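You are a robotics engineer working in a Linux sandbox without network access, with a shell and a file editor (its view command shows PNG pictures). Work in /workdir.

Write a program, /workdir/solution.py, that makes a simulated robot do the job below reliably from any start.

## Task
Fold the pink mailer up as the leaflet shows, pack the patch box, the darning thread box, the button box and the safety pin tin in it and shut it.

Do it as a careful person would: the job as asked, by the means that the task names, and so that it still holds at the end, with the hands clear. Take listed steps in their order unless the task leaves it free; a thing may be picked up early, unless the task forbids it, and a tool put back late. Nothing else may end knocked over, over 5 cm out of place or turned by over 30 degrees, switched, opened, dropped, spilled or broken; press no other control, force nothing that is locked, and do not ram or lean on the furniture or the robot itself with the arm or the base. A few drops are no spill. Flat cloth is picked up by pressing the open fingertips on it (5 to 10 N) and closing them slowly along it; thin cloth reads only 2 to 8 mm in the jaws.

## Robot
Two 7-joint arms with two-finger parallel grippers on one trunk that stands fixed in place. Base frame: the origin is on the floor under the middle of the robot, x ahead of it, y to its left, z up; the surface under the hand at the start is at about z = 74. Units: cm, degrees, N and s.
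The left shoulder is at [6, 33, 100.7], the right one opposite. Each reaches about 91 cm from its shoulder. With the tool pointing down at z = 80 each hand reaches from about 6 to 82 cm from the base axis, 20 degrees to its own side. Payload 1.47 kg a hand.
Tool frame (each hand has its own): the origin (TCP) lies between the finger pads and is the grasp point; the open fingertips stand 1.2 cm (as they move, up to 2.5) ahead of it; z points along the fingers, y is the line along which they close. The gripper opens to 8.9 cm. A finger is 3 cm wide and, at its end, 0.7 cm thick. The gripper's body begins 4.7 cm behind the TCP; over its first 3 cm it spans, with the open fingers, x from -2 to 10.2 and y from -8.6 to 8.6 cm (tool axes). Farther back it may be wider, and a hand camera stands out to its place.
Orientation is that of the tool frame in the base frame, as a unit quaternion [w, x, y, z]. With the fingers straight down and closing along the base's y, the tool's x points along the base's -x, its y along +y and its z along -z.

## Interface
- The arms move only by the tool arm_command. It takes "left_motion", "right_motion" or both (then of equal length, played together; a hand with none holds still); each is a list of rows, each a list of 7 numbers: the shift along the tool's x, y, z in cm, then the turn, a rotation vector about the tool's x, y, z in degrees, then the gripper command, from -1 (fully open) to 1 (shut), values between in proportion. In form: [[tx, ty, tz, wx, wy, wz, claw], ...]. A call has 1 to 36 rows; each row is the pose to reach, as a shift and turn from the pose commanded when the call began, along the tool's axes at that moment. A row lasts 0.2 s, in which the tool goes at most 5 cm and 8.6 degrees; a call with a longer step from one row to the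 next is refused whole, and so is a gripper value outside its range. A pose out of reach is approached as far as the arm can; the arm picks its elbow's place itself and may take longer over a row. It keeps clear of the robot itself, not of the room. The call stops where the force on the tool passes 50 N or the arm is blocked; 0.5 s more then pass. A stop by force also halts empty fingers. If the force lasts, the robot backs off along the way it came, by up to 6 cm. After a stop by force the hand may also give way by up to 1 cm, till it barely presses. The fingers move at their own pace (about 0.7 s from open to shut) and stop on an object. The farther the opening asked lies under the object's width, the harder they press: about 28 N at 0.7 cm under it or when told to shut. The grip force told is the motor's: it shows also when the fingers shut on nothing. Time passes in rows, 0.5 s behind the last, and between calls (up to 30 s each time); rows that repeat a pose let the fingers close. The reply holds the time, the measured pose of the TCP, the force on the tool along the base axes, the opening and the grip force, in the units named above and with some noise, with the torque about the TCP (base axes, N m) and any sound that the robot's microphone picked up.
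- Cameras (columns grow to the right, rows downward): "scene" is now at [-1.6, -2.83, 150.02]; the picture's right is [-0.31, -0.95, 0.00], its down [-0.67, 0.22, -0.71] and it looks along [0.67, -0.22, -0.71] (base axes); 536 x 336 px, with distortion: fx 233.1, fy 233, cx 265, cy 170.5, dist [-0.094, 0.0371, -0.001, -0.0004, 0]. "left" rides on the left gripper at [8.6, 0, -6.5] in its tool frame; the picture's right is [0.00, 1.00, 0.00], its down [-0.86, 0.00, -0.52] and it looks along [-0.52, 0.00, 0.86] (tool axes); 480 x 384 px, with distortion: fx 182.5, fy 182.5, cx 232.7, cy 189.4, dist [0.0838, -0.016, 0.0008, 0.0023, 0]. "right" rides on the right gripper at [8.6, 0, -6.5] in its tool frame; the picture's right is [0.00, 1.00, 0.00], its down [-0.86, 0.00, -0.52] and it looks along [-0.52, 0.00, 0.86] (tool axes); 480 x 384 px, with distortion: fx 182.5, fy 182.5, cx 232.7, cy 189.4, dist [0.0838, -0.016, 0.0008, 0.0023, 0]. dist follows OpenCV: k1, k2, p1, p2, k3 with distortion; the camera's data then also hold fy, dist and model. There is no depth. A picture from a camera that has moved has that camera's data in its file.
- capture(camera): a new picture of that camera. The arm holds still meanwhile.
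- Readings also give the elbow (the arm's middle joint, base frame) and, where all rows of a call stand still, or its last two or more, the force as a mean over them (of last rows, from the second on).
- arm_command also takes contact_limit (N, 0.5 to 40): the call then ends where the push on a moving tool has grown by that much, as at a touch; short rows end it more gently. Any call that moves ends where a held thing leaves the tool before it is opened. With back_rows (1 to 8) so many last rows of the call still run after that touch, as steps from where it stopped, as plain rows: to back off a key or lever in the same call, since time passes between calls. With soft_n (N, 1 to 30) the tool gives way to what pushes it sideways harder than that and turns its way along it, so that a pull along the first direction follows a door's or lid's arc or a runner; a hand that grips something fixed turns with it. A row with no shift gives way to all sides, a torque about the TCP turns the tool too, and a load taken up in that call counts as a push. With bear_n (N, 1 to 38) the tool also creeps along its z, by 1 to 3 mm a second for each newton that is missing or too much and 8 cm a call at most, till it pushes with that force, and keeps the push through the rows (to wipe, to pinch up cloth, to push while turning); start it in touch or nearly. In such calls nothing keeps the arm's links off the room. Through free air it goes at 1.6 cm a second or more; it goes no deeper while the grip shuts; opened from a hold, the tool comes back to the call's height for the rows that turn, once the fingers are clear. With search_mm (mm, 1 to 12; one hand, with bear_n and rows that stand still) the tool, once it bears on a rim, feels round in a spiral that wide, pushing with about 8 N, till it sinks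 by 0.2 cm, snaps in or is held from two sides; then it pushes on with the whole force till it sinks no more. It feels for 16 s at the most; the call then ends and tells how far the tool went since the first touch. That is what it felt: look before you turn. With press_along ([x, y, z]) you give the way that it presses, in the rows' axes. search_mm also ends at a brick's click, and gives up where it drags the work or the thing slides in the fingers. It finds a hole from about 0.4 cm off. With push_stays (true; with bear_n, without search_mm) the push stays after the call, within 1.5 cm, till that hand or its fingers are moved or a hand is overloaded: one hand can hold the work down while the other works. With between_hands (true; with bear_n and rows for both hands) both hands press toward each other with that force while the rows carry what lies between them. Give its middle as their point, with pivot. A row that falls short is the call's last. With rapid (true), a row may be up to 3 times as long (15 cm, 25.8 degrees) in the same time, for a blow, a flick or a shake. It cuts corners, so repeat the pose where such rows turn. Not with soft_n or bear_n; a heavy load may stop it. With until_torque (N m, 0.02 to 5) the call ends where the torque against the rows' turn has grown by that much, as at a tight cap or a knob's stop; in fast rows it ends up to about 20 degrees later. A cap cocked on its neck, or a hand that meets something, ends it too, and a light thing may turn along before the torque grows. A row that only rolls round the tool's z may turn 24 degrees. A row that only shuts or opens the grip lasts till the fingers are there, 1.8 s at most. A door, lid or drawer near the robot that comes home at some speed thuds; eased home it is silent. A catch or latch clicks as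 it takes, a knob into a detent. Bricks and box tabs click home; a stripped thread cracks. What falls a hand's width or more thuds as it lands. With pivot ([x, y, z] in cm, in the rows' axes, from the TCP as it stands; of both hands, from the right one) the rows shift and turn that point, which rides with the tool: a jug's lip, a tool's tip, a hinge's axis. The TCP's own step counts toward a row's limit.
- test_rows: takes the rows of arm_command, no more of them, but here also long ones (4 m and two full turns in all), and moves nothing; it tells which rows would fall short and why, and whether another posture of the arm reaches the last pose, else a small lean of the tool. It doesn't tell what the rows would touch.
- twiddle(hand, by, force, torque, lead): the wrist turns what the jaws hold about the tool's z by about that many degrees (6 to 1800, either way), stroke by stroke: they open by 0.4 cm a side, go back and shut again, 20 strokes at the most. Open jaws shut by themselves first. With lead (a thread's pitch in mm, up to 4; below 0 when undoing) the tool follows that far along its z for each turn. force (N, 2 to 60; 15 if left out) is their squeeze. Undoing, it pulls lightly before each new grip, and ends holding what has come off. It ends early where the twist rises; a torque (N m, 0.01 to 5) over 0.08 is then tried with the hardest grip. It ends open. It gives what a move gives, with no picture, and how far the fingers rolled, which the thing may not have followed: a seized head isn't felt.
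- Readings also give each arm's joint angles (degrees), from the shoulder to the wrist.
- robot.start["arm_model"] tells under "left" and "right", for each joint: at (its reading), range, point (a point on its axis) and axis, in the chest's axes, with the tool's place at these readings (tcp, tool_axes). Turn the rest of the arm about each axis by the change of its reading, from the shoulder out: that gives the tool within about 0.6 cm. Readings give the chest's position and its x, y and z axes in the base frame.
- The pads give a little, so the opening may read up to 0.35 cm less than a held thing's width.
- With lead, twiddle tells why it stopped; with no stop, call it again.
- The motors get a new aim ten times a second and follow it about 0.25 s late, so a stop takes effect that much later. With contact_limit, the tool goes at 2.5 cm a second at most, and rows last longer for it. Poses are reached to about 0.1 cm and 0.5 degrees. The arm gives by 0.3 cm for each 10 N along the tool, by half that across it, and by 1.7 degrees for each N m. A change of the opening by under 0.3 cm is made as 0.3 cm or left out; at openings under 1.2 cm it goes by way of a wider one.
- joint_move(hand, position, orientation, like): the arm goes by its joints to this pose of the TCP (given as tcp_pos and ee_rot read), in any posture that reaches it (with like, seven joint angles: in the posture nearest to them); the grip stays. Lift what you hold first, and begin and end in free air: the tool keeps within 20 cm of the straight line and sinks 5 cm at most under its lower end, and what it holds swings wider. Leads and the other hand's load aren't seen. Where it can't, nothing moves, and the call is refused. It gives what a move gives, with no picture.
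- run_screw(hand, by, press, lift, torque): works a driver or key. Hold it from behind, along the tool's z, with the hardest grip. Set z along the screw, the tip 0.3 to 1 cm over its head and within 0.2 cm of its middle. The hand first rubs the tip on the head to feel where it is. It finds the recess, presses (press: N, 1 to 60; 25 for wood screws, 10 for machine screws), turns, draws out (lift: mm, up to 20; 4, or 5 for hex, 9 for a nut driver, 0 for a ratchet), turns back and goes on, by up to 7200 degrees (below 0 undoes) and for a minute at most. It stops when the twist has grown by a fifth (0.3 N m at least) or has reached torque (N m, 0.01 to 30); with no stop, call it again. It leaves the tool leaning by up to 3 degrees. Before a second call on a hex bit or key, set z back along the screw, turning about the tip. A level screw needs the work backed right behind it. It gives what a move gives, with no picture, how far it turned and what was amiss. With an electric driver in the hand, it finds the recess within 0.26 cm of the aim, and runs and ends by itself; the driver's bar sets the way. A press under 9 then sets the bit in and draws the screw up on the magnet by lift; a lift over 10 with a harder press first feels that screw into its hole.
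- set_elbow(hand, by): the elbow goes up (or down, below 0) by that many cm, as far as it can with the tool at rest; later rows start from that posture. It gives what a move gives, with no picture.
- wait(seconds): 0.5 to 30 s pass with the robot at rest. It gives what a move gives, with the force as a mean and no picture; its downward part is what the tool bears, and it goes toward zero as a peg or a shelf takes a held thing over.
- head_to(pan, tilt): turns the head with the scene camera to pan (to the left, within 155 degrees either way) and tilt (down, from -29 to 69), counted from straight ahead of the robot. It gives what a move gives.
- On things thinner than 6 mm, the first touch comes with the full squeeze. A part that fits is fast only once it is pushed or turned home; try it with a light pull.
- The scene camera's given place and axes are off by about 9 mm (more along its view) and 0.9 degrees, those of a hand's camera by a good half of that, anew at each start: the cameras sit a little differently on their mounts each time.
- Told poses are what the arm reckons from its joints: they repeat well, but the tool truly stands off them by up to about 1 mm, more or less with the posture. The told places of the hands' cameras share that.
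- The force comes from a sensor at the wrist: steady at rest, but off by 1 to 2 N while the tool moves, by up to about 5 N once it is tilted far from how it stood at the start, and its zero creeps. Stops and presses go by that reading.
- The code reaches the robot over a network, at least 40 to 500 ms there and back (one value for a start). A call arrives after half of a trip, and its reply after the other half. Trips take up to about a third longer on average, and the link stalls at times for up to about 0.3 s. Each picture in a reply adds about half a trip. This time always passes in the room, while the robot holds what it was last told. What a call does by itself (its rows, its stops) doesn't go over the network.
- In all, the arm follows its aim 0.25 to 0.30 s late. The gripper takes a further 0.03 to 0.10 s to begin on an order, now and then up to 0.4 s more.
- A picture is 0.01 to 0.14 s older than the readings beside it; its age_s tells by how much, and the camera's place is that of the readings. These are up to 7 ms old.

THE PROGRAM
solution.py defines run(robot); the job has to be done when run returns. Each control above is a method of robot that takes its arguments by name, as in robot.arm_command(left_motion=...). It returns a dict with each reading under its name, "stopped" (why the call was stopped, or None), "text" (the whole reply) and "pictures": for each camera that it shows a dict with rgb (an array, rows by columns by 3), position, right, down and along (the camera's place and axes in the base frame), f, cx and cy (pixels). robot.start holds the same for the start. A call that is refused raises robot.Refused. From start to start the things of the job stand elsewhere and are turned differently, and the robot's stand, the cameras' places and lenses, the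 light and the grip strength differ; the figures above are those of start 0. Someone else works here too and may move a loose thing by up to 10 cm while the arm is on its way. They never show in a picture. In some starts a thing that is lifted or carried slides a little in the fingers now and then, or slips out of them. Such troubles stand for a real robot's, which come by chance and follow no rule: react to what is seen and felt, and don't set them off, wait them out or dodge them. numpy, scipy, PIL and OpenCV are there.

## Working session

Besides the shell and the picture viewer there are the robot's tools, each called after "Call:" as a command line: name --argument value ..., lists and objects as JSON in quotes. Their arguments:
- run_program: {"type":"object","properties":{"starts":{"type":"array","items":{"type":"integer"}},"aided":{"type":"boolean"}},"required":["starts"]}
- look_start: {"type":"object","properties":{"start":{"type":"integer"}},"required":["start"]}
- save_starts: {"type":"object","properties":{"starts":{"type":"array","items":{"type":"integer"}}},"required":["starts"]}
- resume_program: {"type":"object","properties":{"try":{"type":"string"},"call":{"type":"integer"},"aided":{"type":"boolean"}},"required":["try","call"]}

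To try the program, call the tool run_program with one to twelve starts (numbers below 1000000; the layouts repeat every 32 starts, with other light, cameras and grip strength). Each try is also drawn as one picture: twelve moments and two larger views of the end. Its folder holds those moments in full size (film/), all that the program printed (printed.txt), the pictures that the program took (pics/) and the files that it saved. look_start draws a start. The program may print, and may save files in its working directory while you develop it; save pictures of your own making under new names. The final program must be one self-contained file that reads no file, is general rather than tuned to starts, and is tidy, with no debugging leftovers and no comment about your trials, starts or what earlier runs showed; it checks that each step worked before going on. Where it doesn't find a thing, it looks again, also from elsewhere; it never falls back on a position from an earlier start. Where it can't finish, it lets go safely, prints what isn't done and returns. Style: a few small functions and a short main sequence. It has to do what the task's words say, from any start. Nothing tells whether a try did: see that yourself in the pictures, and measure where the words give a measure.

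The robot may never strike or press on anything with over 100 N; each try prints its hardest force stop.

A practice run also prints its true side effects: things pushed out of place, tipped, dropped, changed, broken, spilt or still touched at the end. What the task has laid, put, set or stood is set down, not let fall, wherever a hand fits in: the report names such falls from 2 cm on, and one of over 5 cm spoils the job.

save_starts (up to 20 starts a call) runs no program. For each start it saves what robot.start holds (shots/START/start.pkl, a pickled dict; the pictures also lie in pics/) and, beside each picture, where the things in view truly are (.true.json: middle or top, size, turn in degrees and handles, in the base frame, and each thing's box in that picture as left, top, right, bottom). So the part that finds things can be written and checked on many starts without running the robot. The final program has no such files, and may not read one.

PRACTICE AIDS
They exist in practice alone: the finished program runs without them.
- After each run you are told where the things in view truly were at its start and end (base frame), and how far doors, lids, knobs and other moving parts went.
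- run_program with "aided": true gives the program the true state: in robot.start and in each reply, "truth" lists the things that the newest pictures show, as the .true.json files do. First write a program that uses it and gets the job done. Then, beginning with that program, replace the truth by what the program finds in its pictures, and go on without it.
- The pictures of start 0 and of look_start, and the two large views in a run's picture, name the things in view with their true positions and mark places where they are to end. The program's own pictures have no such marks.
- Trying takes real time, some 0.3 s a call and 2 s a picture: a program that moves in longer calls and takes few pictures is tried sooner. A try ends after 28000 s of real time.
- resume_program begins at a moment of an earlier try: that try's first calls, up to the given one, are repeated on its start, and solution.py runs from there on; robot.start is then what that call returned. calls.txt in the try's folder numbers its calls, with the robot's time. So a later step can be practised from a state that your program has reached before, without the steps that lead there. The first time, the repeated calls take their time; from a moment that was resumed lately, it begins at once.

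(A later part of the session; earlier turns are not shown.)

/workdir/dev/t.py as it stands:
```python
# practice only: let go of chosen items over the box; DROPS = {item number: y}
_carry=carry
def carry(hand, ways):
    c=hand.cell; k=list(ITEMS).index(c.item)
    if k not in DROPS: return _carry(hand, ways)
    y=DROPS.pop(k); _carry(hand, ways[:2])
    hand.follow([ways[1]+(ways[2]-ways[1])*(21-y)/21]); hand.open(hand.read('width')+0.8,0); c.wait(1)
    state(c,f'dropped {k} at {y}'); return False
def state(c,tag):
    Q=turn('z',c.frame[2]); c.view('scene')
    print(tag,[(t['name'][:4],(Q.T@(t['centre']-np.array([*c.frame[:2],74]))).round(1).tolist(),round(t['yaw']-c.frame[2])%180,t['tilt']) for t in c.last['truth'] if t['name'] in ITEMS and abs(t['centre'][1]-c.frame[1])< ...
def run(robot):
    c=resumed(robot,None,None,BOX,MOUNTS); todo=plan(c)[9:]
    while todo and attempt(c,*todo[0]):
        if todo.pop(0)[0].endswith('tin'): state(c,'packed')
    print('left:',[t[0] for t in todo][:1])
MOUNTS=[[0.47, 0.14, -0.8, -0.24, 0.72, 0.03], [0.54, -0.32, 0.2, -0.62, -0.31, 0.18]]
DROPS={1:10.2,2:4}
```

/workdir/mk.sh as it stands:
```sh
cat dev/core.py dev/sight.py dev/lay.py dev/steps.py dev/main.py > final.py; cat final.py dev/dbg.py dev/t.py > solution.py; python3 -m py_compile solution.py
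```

```bash
cd /workdir && : > dev/t.py; sh mk.sh; cp final.py solution.py; wc -l solution.py dev/*.py; cat dev/core.py
```

```text
  1026 solution.py
     5 dev/an.py
   196 dev/core.py
   174 dev/dbg.py
    10 dev/e1.py
    31 dev/e10.py
    23 dev/e11.py
    14 dev/e12.py
    15 dev/e13.py
    19 dev/e14.py
    11 dev/e15.py
    13 dev/e16.py
    22 dev/e2.py
    34 dev/e3.py
    33 dev/e4.py
    39 dev/e5.py
    23 dev/e6.py
    35 dev/e7.py
    22 dev/e8.py
    28 dev/e9.py
     6 dev/ed.py
     9 dev/elb.py
     9 dev/held.py
   117 dev/lay.py
   112 dev/lib0.py
    49 dev/main.py
    13 dev/mont.py
    27 dev/montage.py
    40 dev/s1.py
   239 dev/sight.py
   425 dev/steps.py
    13 dev/sum.py
     0 dev/t.py
    20 dev/t_all.py
    17 dev/t_drop.py
    12 dev/t_pack.py
    17 dev/top.py
     6 dev/tr.py
    20 dev/vi.py
    27 dev/vw.py
  2951 total
"""Fold the pink mailer as its leaflet shows, pack the four items in it and shut it.

Lengths are in cm and angles in degrees. Places on the mailer are given in its own frame: the origin lies on the
table under the middle of its base, x points toward the lid and y to the side of the hand that does the work.
"""
import re
from collections import namedtuple
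from contextlib import suppress

import cv2
import numpy as np
from scipy.ndimage import map_coordinates
from scipy.optimize import least_squares
from scipy.spatial.transform import Rotation

TABLE = 74.0
DOWN = np.diag([-1.0, 1.0, -1.0])
UP = np.eye(7)[2]
POSTURE = (0, -10, 0, 130, 20, 65, -80)
OVER_BLANK, BEFORE_BOX = (-1, 25, 19, 0, 35, 270), (-10, 17, 19, 0, 30, 270)


class Failed(Exception):
    """A step did not have its effect."""


def check(condition, trouble):
    if not condition:
        raise Failed(trouble)


def turn(axis, degrees):
    return Rotation.from_euler(axis, degrees, degrees=True).as_matrix()


def cs(degrees):
    return np.array([np.cos(np.radians(degrees)), np.sin(np.radians(degrees))])


def wrapped(degrees):
    return (degrees + 180) % 360 - 180


def fingertip(width):
    """How far the fingertips stand ahead of the TCP at this opening."""
    link = np.arccos((width / 2 - 0.9) / 5.5) - np.radians(49.85)
    return 1.2 + 3.5465 * np.sin(link) + 4.2039 * (np.cos(link) - 1)


def attitude(lean_x, lean_y, spin):
    """Tool axes with the wrist leaning toward +x and +y and the camera at the bearing spin."""
    return Rotation.from_rotvec([-lean_y, lean_x, 0], degrees=True).as_matrix() @ turn('z', spin - 180) @ DOWN


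def tool_pose(way):
    axes = attitude(*way[3:6])
    return way[:3] - axes[:, 2] * fingertip(way[6]), axes


class Hand:
    """One arm. A waypoint is (fingertip x, y, z, lean x, lean y, spin, opening)."""

    def __init__(self, cell, name):
        self.cell, self.name = cell, name
        self.side = 1 if name == 'left' else -1
        self.opening = float(self.read('width'))

    def read(self, key):
        return np.array(self.cell.last[f'{self.name}_{key}'], float)

    def pose(self):
        return self.read('tcp_pos'), Rotation.from_quat(np.roll(self.read('ee_rot'), -1)).as_matrix()

    def here(self):
        """The measured pose as a waypoint in the base frame, with the opening last asked."""
        place, axes = self.pose()
        up = -axes[:2, 2]
        lean = up / max(np.linalg.norm(up), 1e-9) * np.degrees(np.arccos(np.clip(-axes[2, 2], -1, 1)))
        flat = attitude(*lean, 0).T @ axes
        spin = np.degrees(np.arctan2(-flat[1, 0], flat[0, 0]))
        wound = self.side * (self.read('joint angles')[6] + 350)
        spin += 360 * round((wound - spin) / 360)
        return np.array([*(place + axes[:, 2] * fingertip(self.opening)), *lean, spin, self.opening])

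    def height(self):
        return self.here()[2] - TABLE

    def way(self, frame, x, y, z, lean_x, lean_y, spin, width):
        """A waypoint given in a frame on the table, with y and spin counted toward this hand's own side."""
        flat = turn('z', frame[2])[:2, :2]
        return np.array([*(frame[:2] + flat @ [x, self.side * y]), TABLE + z,
                         *(flat @ [lean_x, self.side * lean_y]), frame[2] + self.side * spin, width])

    def steps(self, ways, speed):
        """Waypoints one row apart, along straight legs from here through these."""
        out, last = [], self.here()
        for way in ways:
            shift = np.linalg.norm(tool_pose(way)[0] - tool_pose(last)[0]) / speed
            count = int(max(1, np.ceil(max(shift, np.linalg.norm((way - last)[3:6]) / 7.5))))
            out += [last + (way - last) * k / count for k in range(1, count + 1)]
            last = way
        return out

    def rows(self, ways):
        place, axes = self.pose()
        rows = []
        for way in ways:
            to_place, to_axes = tool_pose(way)
            twist = Rotation.from_matrix(axes.T @ to_axes).as_rotvec(degrees=True)
            rows.append([*(axes.T @ (to_place - place)), *twist, np.clip(1 - 2 * way[6] / 8.9, -1, 1)])
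        return np.array(rows).tolist()

    def follow(self, ways, speed=4.0, **options):
        """Play the waypoints at that many cm a row; tells whether a touch ended the move."""
        todo = self.steps(ways, speed)
        while todo:
            part = (todo + todo[-1:])[:36]
            reply = self.cell.call('arm_command', **{f'{self.name}_motion': self.rows(part)}, **options)
            stop = reply['stopped'] or ''
            row = re.search(r'in row (\d+)', stop)
            done = max(int(row[1]) - 2, 0) if row else len(part)
            self.opening = part[:done + 1][-1][6]
            if 'as was asked' in stop:
                return True
            check(not stop or 'left the tool' in stop, stop)
            todo = self.steps(todo[done:], 4.0)
        check(options or np.linalg.norm((self.here() - ways[-1])[:3]) < 4, f'the {self.name} hand fell short')
        return False

    def go(self, *spots, speed=4.0, **options):
        """Follow waypoints given in the mailer's frame."""
        return self.follow([self.way(self.cell.frame, *spot) for spot in spots], speed, **options)

    def bear(self, ways, force, along=(0, 0, -1), **options):
        """Follow the waypoints while pushing with that force along a direction of the base frame."""
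        self.follow(ways, 1.0, bear_n=force, press_along=(self.pose()[1].T @ along).tolist(), **options)

    def press(self, force):
        """Bear straight down and ease off any side load; the push stays until the hand moves again."""
        self.bear([self.here()] * 4, force, push_stays=True)
        for _ in range(6):
            way = self.here()
            way[:2] += self.read('contact_force')[:2] / 12
            self.bear([way] * 4, force, push_stays=True)
            if self.read('contact_force')[2] > 0.6 * force:
                return
        raise Failed(f'the {self.name} hand finds nothing to bear on')

    def open(self, width, lift=0.1):
        """Open the fingers where they are."""
        way = self.here() + lift * UP
        way[:3] += self.pose()[1][:, 2] * (fingertip(width) - fingertip(self.opening))
        way[6] = width
        self.follow([way] * 3)

    def rise(self, height):
        if self.height() < height - 1:
            self.follow([self.here() + (height - self.height()) * UP])

    def park(self, higher=0):
        """Wait beside the mailer, the camera looking at it and the elbow over the shoulder."""
        way = self.way(self.cell.frame, *self.cell.lookout, self.opening) + higher * UP
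        if abs(self.here() - way).max() > 3:
            self.rise(14)
            place, axes = tool_pose(way)
            reply = self.cell.call('joint_move', hand=self.name, position=place.tolist(), like=POSTURE,
                                   orientation=np.roll(Rotation.from_matrix(axes).as_quat(), 1).tolist())
            check(not reply['stopped'], reply['stopped'])

    def view(self):
        return self.cell.view(self.name)


class Cell:
    """The robot, and what is known of the mailer: its frame (x, y, yaw), its outline and where to see that from."""

    def __init__(self, robot):
        self.robot, self.last, self.clicks = robot, robot.start, 0
        self.hands = self.left, self.right = Hand(self, 'left'), Hand(self, 'right')
        self.left.other, self.right.other = self.right, self.left
        self.mounts = {camera: np.zeros(6) for camera in ('left', 'right', 'scene')}
        self.frame, self.outline, self.lookout = np.array([50.0, 0, 0]), BLANK, OVER_BLANK

    def call(self, control, **arguments):
        try:
            self.last = {**self.last, **getattr(self.robot, control)(**arguments)}
        except self.robot.Refused as refusal:
            raise Failed(f'a move was refused: {refusal}') from None
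        self.clicks += 'click' in self.last['text']
        return self.last

    def wait(self, seconds):
        self.call('wait', seconds=seconds)

    def view(self, camera):
        return View(self.call('capture', camera=camera)['pictures'][camera], self.mounts[camera])
```

```bash
cd /workdir && cat dev/sight.py
```

```text
# ---------------------------------------------------------------- seeing

Shape = namedtuple('Shape', 'tint points normals heights')
PINK, SHADED_PINK = (0.15, 0.32), (0.22, 0.27)


def shape(tint, *edges):
    """An outline to look for. Each edge is (x0, y0, x1, y1, height), with the thing on its right."""
    points, normals, heights = [], [], []
    for *ends, height in edges:
        first, second = np.reshape(ends, (2, 2))
        length = np.linalg.norm(second - first)
        for share in np.linspace(0, 1, int(length / 0.6) + 3)[1:-1]:
            points.append(first + share * (second - first))
            normals.append((second - first)[::-1] * [-1, 1] / length)
            heights.append(height)
    return Shape(np.array(tint), np.array(points), np.array(normals), np.array(heights))


def mirrored(edges):
    return [(x1, -y1, x0, -y0, height) for x0, y0, x1, y1, height in edges]


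def prism(tint, corners, height):
    return shape(tint, *[(*corners[k - 1], *corners[k], height) for k in range(len(corners))])


def block(tint, length, width, height):
    return prism(tint, np.array([(1, 1), (1, -1), (-1, -1), (-1, 1)]) * (length / 2, width / 2), height)


def placed(points, poses):
    """Points of a thing's own frame as seen from the base frame, for one pose (x, y, yaw) or many."""
    poses = np.asarray(poses, float)[..., None, :]
    cos, sin = cs(poses[..., 2])
    x, y = np.moveaxis(points, -1, 0)
    return np.stack([poses[..., 0] + cos * x - sin * y, poses[..., 1] + sin * x + cos * y], -1)


def grid(*axes):
    return np.stack(np.meshgrid(*axes, indexing='ij'), -1).reshape(-1, len(axes))


class View:
    """A picture. Colours are kept as log red/green, log blue/green and log green, less those of the table."""

    def __init__(self, picture, mount):
        self.picture, self.mount = picture, mount
        logs = np.log(cv2.GaussianBlur(np.float32(picture['rgb']), (0, 0), 0.6) + 4)
        self.colours = np.dstack([logs[..., 0] - logs[..., 1], logs[..., 2] - logs[..., 1], logs[..., 1]])
        seen = self.colour(grid(np.arange(35, 80), np.arange(-50, 50)), 0)
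        warm = seen[(seen > (0.03, -0.7, 3.6)).all(1) & (seen[:, 0] < 0.45)]
        if len(warm):
            self.colours -= np.median(warm[warm[:, 1] < np.percentile(warm[:, 1], 10) + 0.15], 0)

    def camera(self):
        """Place and axes of the camera, corrected by how it sits on its mount."""
        axes = np.transpose([self.picture[key] for key in ('right', 'down', 'along')])
        return (self.picture['position'] + axes @ self.mount[:3],
                axes @ Rotation.from_rotvec(self.mount[3:], degrees=True).as_matrix())

    def rays(self, spots, height):
        place, axes = self.camera()
        level = np.broadcast_to(TABLE + height, spots.shape[:-1])[..., None]
        return (np.concatenate([spots, level], -1) - place) @ axes

    def colour(self, spots, height):
        """The colours seen at these x, y and heights over the table; NaN where out of view."""
        rays, lens = self.rays(spots, height), self.picture
        x, y = np.moveaxis(rays[..., :2] / np.maximum(rays[..., 2:], 1e-3), -1, 0)
        k1, k2, p1, p2, _ = lens['dist']
        r = np.minimum(x * x + y * y, 4)
        gain = 1 + k1 * r + k2 * r * r
        column = lens['cx'] + lens['f'] * (x * gain + 2 * p1 * x * y + p2 * (r + 2 * x * x))
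        row = lens['cy'] + lens['fy'] * (y * gain + 2 * p2 * x * y + p1 * (r + 2 * y * y))
        return np.stack([map_coordinates(self.colours[..., k], [row, column], order=1, cval=np.nan)
                         for k in range(3)], -1)

    def outline(self, thing, poses):
        """Points, normals and heights of the silhouette: a side that faces the camera shows its foot."""
        points = placed(thing.points, poses)
        normals = placed(thing.points + thing.normals, poses) - points
        facing = ((self.camera()[0][:2] - points) * normals).sum(-1) > 0
        return points, normals, np.where(facing, 0.1, thing.heights)


def is_table(colour, within=0.15):
    return (np.hypot(colour[..., 0], colour[..., 1]) < within) & (colour[..., 2] > -1.3)


def is_tinted(colour, tint):
    along = colour[..., :2] @ tint / np.dot(tint, tint)
    off = np.linalg.norm(colour[..., :2] - along[..., None] * tint, axis=-1) / np.linalg.norm(tint)
    return (along > 0.6) & (along < 2) & (off < 0.6 * along) & (colour[..., 2] > -1.3)


def belonging(colour, tint):
    """1 where the colour is this tint, less where glare may hide it or wash it out, else 0."""
    glare = (colour[..., 2] > 0.15) & (colour[..., 0] < 0) | is_tinted(colour, 0.6 * tint)
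    return np.maximum(is_tinted(colour, tint), 0.6 * (glare & ~is_table(colour)))


def search(views, thing, poses):
    """Those of these poses at which most of the outline has the thing's colour within and table without, best first."""
    inner = placed(0.8 * thing.points[::len(thing.points) // 3], poses)
    poses = poses[np.any([is_tinted(view.colour(inner, thing.heights.mean()), thing.tint) for view in views], (0, 2))]
    few = Shape(thing.tint, *[part[::1 + len(part) // 40] for part in thing[1:]])
    margin = 0.4 + 0.03 * abs(thing.points).max()
    score = 0
    for view in views:
        points, normals, heights = view.outline(few, poses)
        score += (belonging(view.colour(points - margin * normals, heights), thing.tint)
                  * is_table(view.colour(points + margin * normals, heights))).mean(1)
    return poses[np.argsort(-score)[:100]]


def edges(view, thing, pose, reach):
    """Where the picture shows the outline, within reach of this pose: camera rays, heights and point numbers."""
    points, normals, heights = view.outline(thing, pose)
    steps = np.linspace(reach, -reach - 0.5, 48)
    colours = view.colour(points[:, None] + steps[:, None] * normals[:, None], heights[:, None])
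    outside = colours[:, :4].mean(1)
    share = (colours - outside[:, None])[..., :2] @ thing.tint / (thing.tint @ thing.tint)
    first, each = (share > 0.5).argmax(1), np.arange(len(points))
    deeper = first + int(np.ceil(0.45 / (steps[0] - steps[1])))
    good = is_table(outside) & (first > 3) & (deeper < 48) & is_tinted(colours[each, deeper % 48], thing.tint)
    each, first = each[good], first[good]
    over = (share[each, first] - 0.5) / (share[each, first] - share[each, first - 1])
    offset = steps[first] + np.nan_to_num(over) * (steps[0] - steps[1])
    return view.rays(points[each] + offset[:, None] * normals[each], heights[each]), heights[each], each


def misfit(view, thing, pose, rays, heights, each):
    place, axes = view.camera()
    rays = rays @ axes.T
    hits = place[:2] + rays[:, :2] * ((TABLE + heights - place[2]) / rays[:, 2])[:, None]
    own = (hits - pose[:2]) @ turn('z', pose[2])[:2, :2]
    return ((own - thing.points[each]) * thing.normals[each]).sum(1)


def fit(views, thing, pose, mounts=()):
    """Refine a pose, and with it these camera mounts. Also tells which points agree in which view."""
    def errors(values):
        for k, mount in enumerate(mounts):
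            mount[:] = values[3 + 6 * k:9 + 6 * k]
        parts = [misfit(view, thing, values[:3], *seen) for view, seen in zip(views, found)]
        return np.concatenate([*parts, 0.02 * (values[:3] - pose), 0.1 * values[3:]])

    values = np.concatenate([pose, *mounts])
    for reach in (2.5, 1.5, 0.8, 0.8):
        found = [edges(view, thing, values[:3], reach) for view in views]
        values = least_squares(errors, values, loss='cauchy', f_scale=reach / 8).x
    errors(values)
    agreeing = np.zeros((len(views), len(thing.points)), bool)
    for row, view, seen in zip(agreeing, views, found):
        row[seen[2]] = abs(misfit(view, thing, values[:3], *seen)) < 0.3
    return values[:3], agreeing


def spot(views, thing, poses):
    """The pose of a thing in these views, near one of these poses, or None."""
    fits = [fit(views, thing, pose) for pose in search(views, thing, poses)[:3]]
    if fits:
        pose, agreeing = max(fits, key=lambda found: found[1].sum())
        if agreeing.any(0).mean() > 0.1 + 0.23 * len(views):
            return np.array([*pose[:2], wrapped(pose[2])])


def likeness(view, item, poses, blur):
    """How much of an item's top and foot falls on edges of the picture and has the item's colour within."""
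    points, normals, heights = view.outline(item, poses)
    steps = [view.colour(points + blur * normals, height) - view.colour(points - blur * normals, height)
             for height in (heights, item.heights)]
    sharp = np.tanh(2.5 * np.nan_to_num(np.linalg.norm(steps, axis=-1))).mean(0)
    return (sharp * belonging(view.colour(points - max(blur, 0.3) * normals, item.heights), item.tint)).mean(1)


def spot_item(view, item, poses):
    """The pose of an item that lies on the table, near one of these poses, or None."""
    poses = search([view], item, poses)
    if len(poses):
        pose, best = poses[likeness(view, item, poses, 0.6).argmax()], []
        for blur in (0.6, 0.25, 0.12):
            poses = pose + blur / 3 * grid(range(-6, 7), range(-6, 7), range(-120, 121, 15))
            scores = likeness(view, item, poses, blur)
            pose = poses[scores.argmax()]
            best.append(scores.max())
        points, normals, heights = view.outline(item, pose)
        if np.mean(best[1:]) > 0.49 and is_table(view.colour(points + 0.6 * normals, heights), 0.25).mean() > 0.5:
            return pose


# Edges that show while the mailer is flat, while its sides are still flat, and once it stands.
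CHAIN = [(-5.3, 14.4, -5.3, 17, 0.3), (-4.9, 17.8, -4.6, 25.2, 0.3), (-4.5, 25.3, -1.4, 25.3, 0.3),
         (1.4, 25.3, 4.5, 25.3, 0.3), (4.6, 25.2, 4.9, 17.8, 0.3), (5.3, 17, 5.3, 14.4, 0.3)]
FLAPS = [(-12.8, 1.3, -12.8, 8.8, 0.3), (-10.9, 13.7, -5.8, 13.7, 0.3), (5.8, 13.7, 10.9, 13.7, 0.3),
         (23.2, 7.75, 27.8, 7.75, 0.3), (29.85, 5.7, 29.85, 0, 0.3)]
FACE = [(-5.28, -9, -5.28, -1.5, 7.8), (-5.28, 1.5, -5.28, 9, 7.8)]
FLANK = [(-5.2, 9.47, 5, 9.47, 7.85)]
BLANK = shape(PINK, *CHAIN, *FLAPS, *mirrored(CHAIN + FLAPS))
CHAINS = shape(PINK, *CHAIN, *mirrored(CHAIN))
HALF_BOX = shape(PINK, *FACE, *FLANK, *mirrored(CHAIN))
BOX = shape(SHADED_PINK, *FACE, *FLANK, *mirrored(FLANK))

ITEMS = {
    'patch box': block((-0.42, 0.68), 9.0, 5.2, 1.6),
    'darning thread box': block((-0.75, -0.1), 8.5, 5.0, 1.7),
    'button box': block((-0.16, 0.23), 7.0, 4.4, 1.6),
    'safety pin tin': prism((-0.02, -0.95), 2.42 * cs(np.arange(0, -360, -15)).T, 1.6),
}

NEARBY = grid(np.arange(-12, 12.1, 1.5), np.arange(-12, 12.1, 1.5), np.arange(-30, 31, 5))
ANYWHERE = grid(np.arange(30, 80, 2), np.arange(-30, 31, 2), np.arange(-180, 180, 6))


def locate(c, poses, hands):
    """Look at the mailer with these hands, if need be from higher up. Gives its pose and the views."""
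    for higher in (0, 9):
        for hand in hands:
            hand.park(higher)
        views = [hand.view() for hand in hands]
        pose = spot(views, c.outline, poses)
        if pose is not None:
            return pose, views
    raise Failed('the mailer is not in sight')


def look(c, hands=None):
    """Take up the mailer's frame anew. Gives the views of these hands, or of both."""
    c.frame, views = locate(c, c.frame + NEARBY, hands or c.hands)
    return views


def pink_at(c, view, xs, ys, height):
    """The share of these points of the mailer's frame at which the view shows card."""
    colours = view.colour(placed(grid(xs, ys), c.frame), height)
    return (is_tinted(colours, PINK) | is_tinted(colours, SHADED_PINK)).mean()
```

```bash
cd /workdir && cat dev/lay.py; cat dev/main.py
```

```text
# ---------------------------------------------------------------- laying the blank square

# The blank's centre of friction, its radius of friction, and edges to push on: (x, y, way x, way y).
MIDDLE, SPREAD = np.array([4.0, 0.0]), 15
PUSH_AT = [(-12.8, 3, 1, 0), (-12.8, 7.5, 1, 0), (-9.5, 13.7, 0, -1), (9.5, 13.7, 0, -1), (-5.3, 16.2, 1, 0),
           (5.3, 16.2, -1, 0), (-4.7, 23, 1, 0), (4.7, 23, -1, 0), (3, 25.3, 0, -1), (26.3, 7.75, 0, -1),
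           (29.85, 1, -1, 0)]
SURVEY = [(-8, 5, 22, 0, 0, 180), (-4, 10, 26, 0, 30, 270), (-8, 8, 24, -25, 0, 360), (0, 22, 14, 0, 35, 270)]


def stand_by(c, blank):
    """Set the frame that the hands wait in to where they see this blank well."""
    middle = placed([MIDDLE], blank)[0]
    c.frame = np.array([np.clip(middle[0], 47, 55), np.clip(middle[1], -10, 10), 0])


def survey(c):
    """Look at the blank from several sides, which also tells how the hand cameras sit. Gives pose and views."""
    sightings = (spot([c.view(camera)], BLANK, ANYWHERE) for camera in ('scene', 'left', 'right'))
    stand_by(c, next((pose for pose in sightings if pose is not None), np.zeros(3)))
    blank, views = locate(c, ANYWHERE, c.hands)
    stand_by(c, blank)
    for hand in c.hands:
        for place in SURVEY:
            hand.go((*place, 8.9))
            views.append(hand.view())
        hand.park()
    blank, agreeing = fit(views, BLANK, blank, [c.mounts['left'], c.mounts['right']])
    check(agreeing.mean(1).min() > 0.15, 'the blank moved while it was looked at')
    return blank, views


def clear_space(views, blank):
    """The near, far, right and left bounds of the bare table round the blank."""
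    spots = grid(np.arange(15, 105), np.arange(-60, 60))
    colours = np.array([view.colour(spots, 0) for view in views])
    taken = ~(is_table(colours) | is_tinted(colours, PINK)).any(0)
    x, y = spots[cv2.medianBlur(np.uint8(taken).reshape(90, -1), 3).ravel() > 0].T
    middle = placed([MIDDLE], blank)[0]
    near = x[(abs(y - middle[1]) < 18) & (x < middle[0] - 10)].max(initial=15) + 0.5
    far = x[(abs(y - middle[1]) < 18) & (x > middle[0] + 10)].min(initial=105) - 0.5
    beside = y[(x > near + 4) & (x < far - 8)] - middle[1]
    return (near, far, middle[1] + beside[beside < -15].max(initial=-45),
            middle[1] + beside[beside > 15].min(initial=45))


def work_place(space):
    """In good reach, with most of the front wall on the table and room for the hands at both sides."""
    near, far, right, left = space
    room = max((left - right) / 2 - 31, 0)
    return np.array([max(near + 10.5, min(46, far - 34)), np.clip(0, *((left + right) / 2 + [-room, room])), 0])


def pushed(poses, pushes):
    """Where the blank comes to lie; a push is (x, y, way x, way y, length) in the blank's own frame."""
    x, y, way_x, way_y, length = np.moveaxis(pushes, -1, 0)
    lever = (x - MIDDLE[0]) * way_y - y * way_x
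    slide = length * SPREAD ** 2 / (SPREAD ** 2 + lever ** 2)
    swing = slide * lever / SPREAD ** 2
    shift = MIDDLE[0] * (1 - np.exp(1j * swing)) + slide * (way_x + 1j * way_y) * np.exp(0.5j * swing)
    shift = shift * np.exp(1j * np.radians(poses[..., 2]))
    return poses + np.stack(np.broadcast_arrays(shift.real, shift.imag, np.degrees(swing)), -1)


def best_push(blank, goal, space):
    """The first of the two pushes on its edges that bring the blank nearest to the goal."""
    near, far, right, left = space
    half = np.array([(*edge, length) for edge in PUSH_AT for length in (1, 2, 3.5, 5.5, 8, 11)])
    pushes = np.vstack([half, half * [1, -1, 1, -1, 1]])

    def after(poses):
        ends = pushed(poses[..., None, :], pushes)
        first = placed(pushes[:, :2] - 2.6 * pushes[:, 2:4], poses)
        last = placed(pushes[:, None, :2], ends)[..., 0, :]
        x, y = np.moveaxis(first, -1, 0)
        reach = np.linalg.norm([first, last] - np.stack([6 + 0 * y, 33 * np.sign(y)], -1), axis=-1).max(0)
        barred = (x < near) | (x > far - 10) | (y < right + 2) | (y > left - 2) | (reach > 68.5)
        x, y = np.moveaxis(placed(BLANK.points[::8], ends), -1, 0)
        middle = placed([MIDDLE], ends)[..., 0, :]
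        crowding = np.max([2 * (x - far + 3), right - y, y - left], (0, -1)).clip(0)
        crowding += (near + 13 - middle[..., 0]).clip(0)
        miss = np.linalg.norm(middle - placed([MIDDLE], goal), axis=-1)
        return ends, miss + 0.2 * abs(wrapped(ends[..., 2] - goal[2])) + 2 * crowding + 100 * barred

    ends, first = after(blank)
    return pushes[(0.4 * first + np.minimum(after(ends)[1].min(1), first)).argmin()]


def push_blank(c, blank, push):
    """Set shut fingers on the table behind an edge and push it along."""
    poses = pushed(blank, push * [[1, 1, 1, 1, share] for share in (0, 0, 0.33, 0.67, 1, 1)])
    finger = np.array([placed([push[:2] - back * push[2:4]], pose)[0]
                       for back, pose in zip((2.6, 1.5, 1.5, 1.5, 1.5, 2), poses)])
    hand = c.left if finger[0, 1] > 0 else c.right
    spins = hand.side * (poses[:, 2] + np.degrees(np.arctan2(push[3], push[2])))
    spins += (spins.mean() - 215) % 180 + 215 - spins.mean()
    path = [hand.way([*place, 0], 0, 0, 0.1, 0, 0, spin, 0) for place, spin in zip(finger, spins)]
    hand.follow([path[0] + 8 * UP, path[0] + 1.5 * UP])
    if not hand.follow(path[:1], 0.5, contact_limit=8) or hand.height() < 0.2:
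        hand.follow(path[1:], 0.5, contact_limit=20)


def lay_square(c):
    """Push the blank by its edges until it lies square in front of the robot."""
    blank, views = survey(c)
    space = clear_space(views, blank)
    goal = work_place(space)
    for _ in range(25):
        if abs(goal - blank)[:2].max() < 1.6 and abs(wrapped(blank[2])) < 4:
            c.frame = np.array([*blank[:2], wrapped(blank[2])])
            return
        push_blank(c, blank, best_push(blank, goal, space))
        blank, _ = locate(c, ANYWHERE, c.hands)
        stand_by(c, blank)
    raise Failed('the blank does not come to lie square')


# ---------------------------------------------------------------- the job

def let_go(c):
    """Open the hands and take them up and aside."""
    for hand in sorted(c.hands, key=Hand.height, reverse=True):
        with suppress(Failed):
            if hand.read('gripper_force') > 5 and hand.read('width') > 0.1:
                hand.open(min(hand.read('width') + 1.5, 8.9))
            hand.rise(19)
            hand.park()


def attempt(c, name, step, *arguments):
    """Do a step, if need be again after a new look; tells whether it worked."""
    for count in range(6):
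        try:
            if count and step is not lay_square:
                look(c)
            step(c, *arguments)
            return True
        except Failed as trouble:
            print(f'Trouble trying to {name}: {trouble}.')
            let_go(c)
    return False


def plan(c):
    return [('lay the blank square', lay_square),
            ('start the back crease', start_back_crease),
            ('start the front crease', start_front_crease),
            ('raise the back wall', raise_back),
            ('raise the front wall', raise_front),
            *[(f'fold the {hand.name} ears', fold_ears, hand) for hand in c.hands],
            *[(f'fold and latch the {hand.name} side', fold_side, hand) for hand in c.hands],
            *[(f'pack the {name}', pack, name) for name in ITEMS],
            *[(f'fold the {hand.name} wing', fold_wing, hand) for hand in c.hands],
            ('fold the tuck flap', fold_flap),
            ('clear the hands', leave_flap),
            ('shut the lid', shut_lid)]


def run(robot):
    c = Cell(robot)
    todo = plan(c)
    while todo and attempt(c, *todo[0]):
        todo.pop(0)
    print('Not done: ' + '; '.join(step[0] for step in todo) if todo else 'The mailer is folded, packed and shut.')
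```

```bash
cd /workdir && cat dev/steps.py
```

```text
# ---------------------------------------------------------------- front and back walls

# How far the creases round the base lie from its middle, and the height of the walls.
FRONT, BACK, SIDE, RIM = 5.13, 5.16, 9.32, 7.85
HOLD = (0, 35, 270)


def pin(hand, x, y, width, force=32):
    """Hold the flat card down with open fingers."""
    hand.rise(10)
    hand.go((x, y, 10, *HOLD, width))
    hand.go((x, y, 3, *HOLD, width), (x, y, 1.7, *HOLD, width), speed=2.5)
    hand.press(force)


def lift_front_edge(hand):
    """Swing front wall and base up by the friction of one pad and lay them back; their creases keep a bend."""
    def place(advance, z):
        return (-8.355 + advance + 17.8 - np.sqrt(17.8 ** 2 - z ** 2), 3, z + 0.2, -2.6, 0, 270, 8.9)

    inward = np.array([*cs(hand.cell.frame[2]), 0])
    touch = hand.way(hand.cell.frame, *place(0, 0))
    for lower in (0, 0.1, 0.2):
        hand.go(place(-3.6, 9))
        hand.go(place(-1.3, 2), place(-1.2, -lower), speed=1.5)
        hand.bear([hand.way(hand.cell.frame, *place(-1.2, 0.07 - lower))] * 14, 8, inward)
        start = (hand.here() - touch)[:3] @ inward
        hand.go(*[place(start + 0.15 * min(z, 1) + 0.01 * z, z) for z in (0.2, 0.4, 0.7, *range(1, 13))])
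        held = hand.read('contact_force') @ inward < -2.5
        hand.go(*[place(start, z) for z in (12, 10, 8, 6, 4)], place(-2.5, 4), speed=2)
        if held:
            return
    raise Failed('the front edge does not come up')


def behind_front(angle, y):
    """Shut fingers against the outer face of the front wall when it stands at this angle."""
    x, z = np.array([-FRONT, 0.15]) + 6.3 * cs(180 - angle) + 0.6 * cs(270 - angle)
    return (x, y, max(z, 0.7), -40, 0, 270, 0)


def behind_lid(angle, radius=21.5):
    """Shut fingers against the outer face of back wall and lid when they stand at this angle."""
    x, z = np.array([BACK, 0.15]) + radius * cs(angle) + (0.3 + 1.5 * cs(angle)[1]) * cs(angle - 90)
    return (x, np.interp(angle, [15, 30], [6, 4]), max(z, 0.7), np.interp(angle, [10, 40], [-12, 0]),
            np.interp(angle, [5, 25, 100, 130], [45, 80, 80, 15]), 360, 0)


def start_back_crease(c):
    """Bend the back crease a little, so that a finger gets under front wall and lid."""
    c.left.go((-12, 8, 14, -2.6, 0, 270, 8.9))
    pin(c.right, 9.3, 0, 4.5)
    c.outline = CHAINS
    lift_front_edge(c.left)


def start_front_crease(c):
    hand = c.left
    hand.go((-16, 3, max(hand.height(), 6), -40, 0, 270, 0), (-16, 3, 6, -40, 0, 270, 0),
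            (-14.5, 3, 0.7, -40, 0, 270, 0), behind_front(0, 3))
    pin(hand.other, 0, 3, 2, 24)
    hand.go(*[behind_front(angle, 3) for angle in range(10, 81, 10)], speed=1.5)
    bending = hand.read('contact_force')
    hand.go(behind_front(50, 3), (-15, 3, 7, -40, 0, 270, 0))
    check(np.linalg.norm(bending - hand.read('contact_force')) > 1.2, 'the finger missed the front wall')
    hand.go((-12, 12, 16, 0, 0, 270, 0))


def raise_back(c):
    """Bend the back wall so far over that it springs back to upright."""
    hand = c.left
    if hand.other.height() > 3:
        pin(hand.other, 0, 3, 2, 24)
    look(c, [hand])
    hand.go((10, 22, 16, 0, 45, 360, 0), (26, 13, 10, -12, 45, 360, 0), (26, 10, 0.7, -12, 45, 360, 0), behind_lid(0))
    hand.go(*[behind_lid(angle) for angle in range(10, 71, 10)], speed=2)
    hand.go(*[behind_lid(angle) for angle in range(60, 19, -10)])
    view, = look(c, [hand.other])
    check(pink_at(c, view, [25], [-5, -3, -1], 6.5) > 0.5 or pink_at(c, view, [25], [-5, -3, -1], 0) < 0.5,
          'the finger missed the lid')
    pin(hand.other, 0, 20, 8)
    hand.go(*[behind_lid(angle) for angle in range(30, 131, 10)], behind_lid(134), speed=2)
    hand.go(behind_lid(133, 8), (1.2, 4, 5.5, 0, 15, 360, 0), speed=2)
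    hand.go((0.4, 4, 3.2, 0, 15, 360, 0), speed=0.5)
    for _ in range(14):
        hand.follow([hand.here() + max(2.9 - hand.height(), -0.25 * (hand.read('contact_force')[2] < 21)) * UP])
    hand.go(behind_lid(130, 9), *[behind_lid(angle) for angle in range(130, 69, -10)],
            (14, 20, 22, 0, 45, 360, 0), speed=2)
    check(min(pink_at(c, view, [17, 18], [0], 0) for view in look(c)) < 0.6, 'the back wall does not stand')


def raise_front(c):
    """Bend the front wall so far over that it springs back to upright."""
    hand = c.left
    pin(hand.other, 0, 20, 8)
    hand.go((-14, 14, 16, -10, 0, 270, 0), (-15, -3, 9, -40, 0, 270, 0), (-14.5, -3, 1.5, -40, 0, 270, 0),
            behind_front(10, -3))
    hand.go(*[behind_front(angle, -3) for angle in range(20, 146, 5)], speed=1.5)
    hand.press(13)
    c.wait(10)
    hand.go(*[behind_front(angle, -3) for angle in range(130, 59, -10)], (-12, 6, 12, -40, 0, 270, 0),
            (-8, 22, 16, *HOLD, 0))
    check(max(pink_at(c, view, [-8.5], [-5, 0, 5], 0) for view in look(c)) < 0.5, 'the front wall does not stand')


# ---------------------------------------------------------------- ears and side walls

def pinch_front(hand):
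    """Hold the box by its front wall, upright and down on the table."""
    hand.go((-FRONT - 0.5, 14, 16, *HOLD, 6), (-FRONT - 0.5, 4.3, 14, *HOLD, 6))
    hand.go((-FRONT - 0.5, 4.3, 5, *HOLD, 6), (-FRONT, 4.3, 5, *HOLD, 3), speed=2)
    hand.go(*[(-FRONT, 4.3, 5, *HOLD, width) for width in (2, 1.5, 1, 0.5, 0, 0, 0)])
    check(0.15 < hand.read('width') < 0.5, 'the front wall is not between the fingers')
    hand.press(7)


def fold_ear(hand, end):
    """Push the ear at this end (-1 front, 1 back) far into the box, so that it springs back to square."""
    pose = (0, 45, 540, 0)
    path = [(11, 15), (11, 11.2), (9.2, 11.7)] if end > 0 else [(9.5, 15), (9, 12.3)]
    path += [(FRONT + 1.5, 9.46) + 3.6 * cs(90 + angle) + 0.15 * cs(angle) for angle in range(-24, 76, 12)]
    path += [(1.7, 9.6), (1.6, 7.5), (1.6, 6.1)]
    spots = [(end * x, y, 1.1, *pose) for x, y in path]
    hand.go((end * 10, 19, 6, *pose), spots[0])
    hand.go(*spots[1:], speed=1)
    hand.cell.wait(3)
    hand.go((end * 1.6, 12, 1.5, *pose), (end * 1.6, 18, 5, *pose), speed=2)


def fold_ears(c, hand):
    pinch_front(hand.other)
    hand.go((-8, 22, 16, 0, 45, 360, 0), (-8, 22, 16, 0, 45, 540, 0))
    for end in (-1, 1):
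        fold_ear(hand, end)
    hand.go((-4, 22, 16, 0, 45, 540, 0), (-4, 22, 16, 0, 45, 360, 0))
    hand.other.open(5)
    view = look(c)[c.hands.index(hand)]
    check(pink_at(c, view, [-5.9, 6.4], hand.side * np.array([11, 12]), 0) < 0.3, 'an ear still sticks out')


def behind_side(angle):
    """Fingers against the outer face of the inner side wall, which rolls over the outer one from 90 degrees on."""
    hinge, radius = ((SIDE, 0.15), 13.3) if angle <= 90 else ((SIDE, RIM), 5.6)
    pose = (np.interp(angle, [60, 100], [0, -10]), np.interp(angle, [60, 100, 150], [40, 10, 0]),
            np.interp(angle, [60, 120], [270, 180]))
    width = np.interp(angle, [120, 180], [0, 6])
    normal = cs(angle - 90)
    gap = 0.15 + abs(normal @ attitude(*pose)[1:, :2]) @ [1.5, 0.65]
    y, z = hinge + radius * cs(angle) + gap * normal
    return (-1, y + width / 2, z, *pose, width)


def press_tabs(hand):
    """Press on the top of a side wall with the roots of the fingers; tells whether it went down all the way."""
    hand.go(*[(-0.3, 9, hand.height() + 0.1, -10, 0, 180, 2)] * 3)
    hand.go((-0.3, 9, 2.2, -10, 0, 180, 2))
    hand.bear([hand.here()] * 8, 12)
    down = hand.height() < 1.45
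    hand.open(3.5, 0.5)
    return down


def latch_side(hand):
    """Squeeze the inner wall against the outer one, deeper each time, until its tabs click into the base."""
    clicks = hand.cell.clicks
    hand.go((-0.3, 7.2, 3.7, -10, 0, 180, 6), speed=0.7)
    for z in (3.7, 2.6, 2.3, 2.0):
        for widths in (np.linspace(hand.opening, 2, 8), np.linspace(2, 1.5, 8), np.linspace(1.5, 0, 8)):
            hand.go(*[(-0.3, 9.5 - max(width, 1) / 2, z, -10, 0, 180, width) for width in widths])
        hand.cell.wait(2)
        check(hand.read('width') > 0.7, 'the side wall is not between the fingers')
        if hand.read('width') > 1.5:
            hand.open(3)
        elif press_tabs(hand) or hand.cell.clicks > clicks:
            return
    raise Failed('the tabs do not click home')


def fold_side(c, hand):
    """Tip the box to get under this side, raise the outer wall and roll the inner one over the ears."""
    holder = hand.other
    c.outline, c.lookout = HALF_BOX if hand is c.left else BOX, BEFORE_BOX
    pinch_front(holder)
    level = holder.here()
    holder.follow([level + holder.way(c.frame, 0, 1.15, 0.93, 0, 12, 0, 0) - holder.way(c.frame, *[0] * 7)], 0.3)
    hand.go((-2, 26, 16, 0, 40, 270, 0), (-1, 27.5, 8, 0, 40, 270, 0), (-1, 27.2, 3.3, 0, 40, 270, 0))
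    hand.go(behind_side(20), behind_side(30), speed=1.5)
    holder.follow([level], 0.3)
    holder.press(7)
    hand.go(*[behind_side(angle) for angle in range(40, 91, 10)], speed=2)
    hand.go(*[behind_side(angle) for angle in range(100, 181, 10)], speed=1)
    latch_side(hand)
    hand.rise(14)
    hand.go((-3, 20, 16, 0, 10, 240, 2))
    holder.open(5)
    look(c)


# ---------------------------------------------------------------- packing

CARRY = (-10, 0, 180)
ON_TABLE = grid(np.arange(28, 82), np.arange(-64, 65), np.arange(0, 180, 15))
ROUND_ITEM = grid(np.arange(-12, 13), np.arange(-12, 13), np.arange(0, 180, 10))
SEARCH_FROM = [(8, 30, 22, 10, 0, 210), (16, 24, 20, -10, 20, 330), (-8, 26, 24, 0, 10, 270)]


def find_item(c, item, first):
    """Look for an item over both sides of the table, from several places."""
    for place in (*SEARCH_FROM, c.lookout):
        for hand in (first, first.other):
            hand.go((*place, 8.9))
            pose = spot_item(hand.view(), item, ON_TABLE)
            hand.park()
            if pose is not None:
                return pose
    raise Failed('it is not in sight')


def across(hand, item, pose):
    """The frame in which to grip an item, turned so that the camera keeps off the box."""
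    lowest = 35 if abs(pose[1] - hand.cell.frame[1]) > 29 else 125
    turned = 55 if item is ITEMS['safety pin tin'] else (hand.side * pose[2] - lowest) % 180
    return np.array([*pose[:2], hand.side * (lowest + turned)])


def drag_clear(hand, item, pose):
    """Slide an item by its top toward bare table, to make room for the fingers."""
    hand.rise(14)
    view = hand.view()
    pose = spot_item(view, item, pose + ROUND_ITEM)
    check(pose is not None, 'it is not where it was')
    shifts = 5 * cs(np.arange(0, 360, 30)).T
    spots, frame = shifts[:, None] + grid(range(-4, 5), range(-9, 10)), across(hand, item, pose)
    free = is_table(view.colour(placed(spots, frame), 0)) | (abs(spots) < abs(item.points).max(0) + 1).all(-1)
    top = hand.way([*pose[:2], 0], 0, 0, 0, -10, 10, 270, 1.5)
    hand.follow([top + 14 * UP, top + 8 * UP])
    hand.follow([top + 0.5 * UP], 0.4, contact_limit=3)
    way = hand.here()
    way[:2] += turn('z', frame[2])[:2, :2] @ shifts[free.mean(1).argmax()]
    hand.bear([hand.here()] * 3 + [way], 5)


def pick_up(hand, item, pose):
    """Come down on an item, looking again on the way, and grip it. Gives the frame that it lay in."""
    def lower(z, room, speed, aside=0):
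        way = hand.way(across(hand, item, pose), aside, 0, z, *CARRY, width + room)
        if hand.follow([way], speed, **{'contact_limit': 6} if z < 5 else {}):
            drag_clear(hand, item, pose)
            raise Failed('there was no room for the fingers')

    def sight(z):
        for aside in (0, 4, -4):
            lower(z, 2.5, 3, aside)
            seen = spot_item(hand.view(), item, pose + ROUND_ITEM)
            if seen is not None:
                return seen
        raise Failed('it is not where it was')

    width = 2 * abs(item.points[:, 1]).max()
    for z in (14, 8, 3.5):
        for _ in range(4):
            last, pose = pose, sight(z)
            if np.linalg.norm((pose - last)[:2]) < 1.5:
                break
            hand.rise(8)
    lower(2.6, 1.3, 1.5)
    lower(0.55, 1.3, 0.5)
    frame = across(hand, item, pose)
    hand.follow([hand.way(frame, 0, 0, 0.55, *CARRY, width + room) for room in (0.6, 0, -1, -1, -1)])
    check(abs(hand.read('width') - width) < 0.4, 'the grip missed it')
    return frame


def carry(hand, ways):
    """Follow the waypoints as long as the hand keeps what it holds; tells whether it did."""
    width = hand.read('width')
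    for way in ways:
        hand.follow([way])
        if abs(hand.read('width') - width) > 0.4:
            print('An item slipped out of the fingers.')
            return False
    return True


def set_down(hand, frame, x, level):
    """Lower what the hand holds until it bears; lets go and tells so only if that is not far over this level."""
    width, hold = hand.read('width'), hand.opening
    if not hand.follow([hand.way(frame, x, 0, level + 1.6, *CARRY, hold)], 0.5, contact_limit=5):
        hand.follow([hand.way(frame, x, 0, 0.1, *CARRY, hold)], 0.3, contact_limit=3)
    rests = hand.height() < min(level + 2, RIM - 1.5)
    if rests:
        hand.open(width + 1, 0.05)
    hand.rise(11.5)
    return rests


def showing(c, item):
    """How much of the inside of the box shows an item's colour from straight above."""
    look(c)
    c.left.go((-4, 8, 14, 0, 0, 270, 0), speed=2)
    colours = c.left.view().colour(placed(grid(np.arange(-4.5, 4.6, 0.3), np.arange(-8, 8.1, 0.3)), c.frame), 3)
    c.left.go((*c.lookout, 0))
    return is_tinted(colours, item.tint).mean()


def pack(c, name):
    """Lay an item in the middle of the box, on those that are in it."""
    item, count = ITEMS[name], list(ITEMS).index(name)
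    before = showing(c, item)
    pose = find_item(c, item, c.hands[count % 2])
    hand = c.left if pose[1] > c.frame[1] else c.right
    home = pick_up(hand, item, pose)
    hold = hand.opening
    way_in = [hand.way(home, 0, 0, 10.5, *CARRY, hold), hand.way(c.frame, -1.5, 21, 10.5, *CARRY, hold),
              hand.way(c.frame, 0.35, 0, 10.5, *CARRY, hold)]
    if carry(hand, way_in) and not set_down(hand, c.frame, 0.35, 0.3 + 1.63 * count) and carry(hand, way_in[::-1]):
        set_down(hand, home, 0, 0.3)
    if abs(hand.here()[1] - c.frame[1]) < 12:
        hand.go((-4, 4, 14, *CARRY, hand.opening), (-8, 20, 16, -10, 0, 250, 6))
    check(showing(c, item) > before + 0.07, 'it is not in the box')


# ---------------------------------------------------------------- the lid

TO_RIM = [(-6, 15, 18, -5, 15, 235, 8), (-5, 8, 15, -15, 0, 180, 8)]


def hold_rim(hand):
    """Hold the box down by the rim of its front wall."""
    pose = (-25, 0, 180, 8)
    hand.go(*TO_RIM, (-FRONT, 1, 11, *pose))
    hand.go((-FRONT, 1, 8.5, *pose), speed=1.5)
    hand.press(20)
    check(abs(hand.height() - RIM) < 0.8, 'the hand does not bear on the rim')


def leave_rim(hand):
    hand.rise(14)
    hand.go(*TO_RIM[::-1])


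def round_wing(angle):
    """One finger behind the lid, the other one on the wing when it is bent by this angle."""
    x, y = np.array([BACK, 8.22]) + np.interp(angle, [110, 160], [5.3, 3.4]) * cs(90 + angle) + 0.15 * cs(angle)
    front = x + np.interp(angle, [70, 90], [0.65, 0])
    back = BACK + np.interp(angle, [90, 135], [2, 0.15])
    return ((front + back) / 2, y + 0.75, 11.7, 0, 60, 450, back - front)


def fold_wing(c, hand):
    """Bend a wing almost onto the lid, so that it springs back to square."""
    hold_rim(hand.other)
    hand.go((1, 23, 18, 0, 35, 360, 1), (9, 20, 15, 0, 60, 450, 1), (8.5, 14.3, 11.7, 0, 60, 450, 1))
    hand.go(*[round_wing(angle) for angle in (*range(0, 140, 10), *range(140, 161, 5))], speed=1)
    c.wait(3)
    hand.go(*[round_wing(angle) for angle in range(150, 79, -10)], (3.5, 19, 14, 0, 60, 450, 7), speed=2)
    hand.go((0, 24, 18, 0, 35, 360, 6))
    leave_rim(hand.other)
    view = look(c)[c.hands.index(hand)]
    check(pink_at(c, view, [BACK], hand.side * np.array([12.5, 13.5]), 13) < 0.5, 'the wing still sticks out')


def on_flap(angle, width, y=5.2):
    """Level fingers about the tuck flap when it is bent by this angle."""
    lid = np.interp(angle, [0, 20], [0, 8])
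    x, z = np.array([BACK, RIM]) + 9.96 * cs(90 + lid) + 4.3 * cs(90 + lid + angle)
    return (x, y, z, 0, 90, 450 - lid - angle, width)


def fold_flap(c):
    hand = c.left
    hold_rim(hand.other)
    hand.go((2, 22, 20, 0, 50, 380, 5), on_flap(0, 5, 16), on_flap(0, 5), speed=3)
    hand.go(*[on_flap(0, width) for width in (4, 3, 2, 1, 0, 0, 0)])
    check(0.15 < hand.read('width') < 0.5, 'the flap is not between the fingers')
    hand.go(*[on_flap(angle, 0) for angle in range(5, 91, 5)])
    c.wait(3)
    check(hand.read('width') > 0.15, 'the flap slipped out of the fingers')
    hand.go(*[on_flap(angle, 0) for angle in range(80, 49, -10)], *[on_flap(50, 3)] * 3, on_flap(50, 3, 16))


def leave_flap(c):
    if c.right.height() < 14:
        c.left.go((-4, 24, 22, 0, 30, 360, 7))
        leave_rim(c.right)
    look(c)


def astride_flap(lid, flap, width=5):
    """Open fingers over the crease between lid and flap, one on each, when they are at these angles."""
    x, z = np.array([BACK, RIM]) + 9.96 * cs(90 + lid) + 0.15 / cs(flap / 2)[0] * cs(lid + flap / 2)
    back, front = np.tan(np.radians([lid, 180 - lid - flap]))
    depth = width / (back + front)
    return (x + depth * back - width / 2, 0, z - depth, 0, 0, 270, width)


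def on_lid(lid):
    """The rear one of the open fingers on the lid when it is at this angle."""
    x, z = np.array([BACK, RIM]) + 4.3 * cs(90 + lid) + 0.15 * cs(lid)
    width = np.interp(lid, [62, 80], [5, 8])
    return (x - width / 2, 0, z, 0, 0, 270, width)


def shut_lid(c):
    """Lead the flap in behind the front wall and press the lid home."""
    hand = c.left
    hand.go((-2, 16, 27, 0, 0, 270, 7), (3.5, 0, 26, 0, 0, 270, 7))
    hand.go((3.2, 0, 18, 0, 0, 270, 7), speed=1.5)
    for lid, flap in ((8, 92), (14, 97), (20, 104), (28, 112), (36, 120), (44, 126), (50, 128), (56, 127), (62, 121)):
        hand.go(astride_flap(lid, flap), speed=1)
    for lid in range(68, 93, 6):
        hand.go(on_lid(lid), speed=1)
    hand.rise(18)
    hand.go((-3.5, 0, 18, 0, 0, 180, 8), (-3.5, 0, 9.5, 0, 0, 180, 8), speed=2.5)
    hand.press(12)
    check(hand.height() < RIM + 0.3, 'the lid does not go down')
    c.wait(10)
    hand.rise(14)
    hand.go((-3, 20, 16, 0, 10, 240, 6))
    left, right = look(c)
    outside = (pink_at(c, left, [-1, 0, 1], [12], RIM), pink_at(c, right, [-1, 0, 1], [-12], RIM),
               pink_at(c, left, [-6.5], [0, 3, 6], 0))
    check(max(outside) < 0.5, 'a wing or the flap is outside the box')
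```

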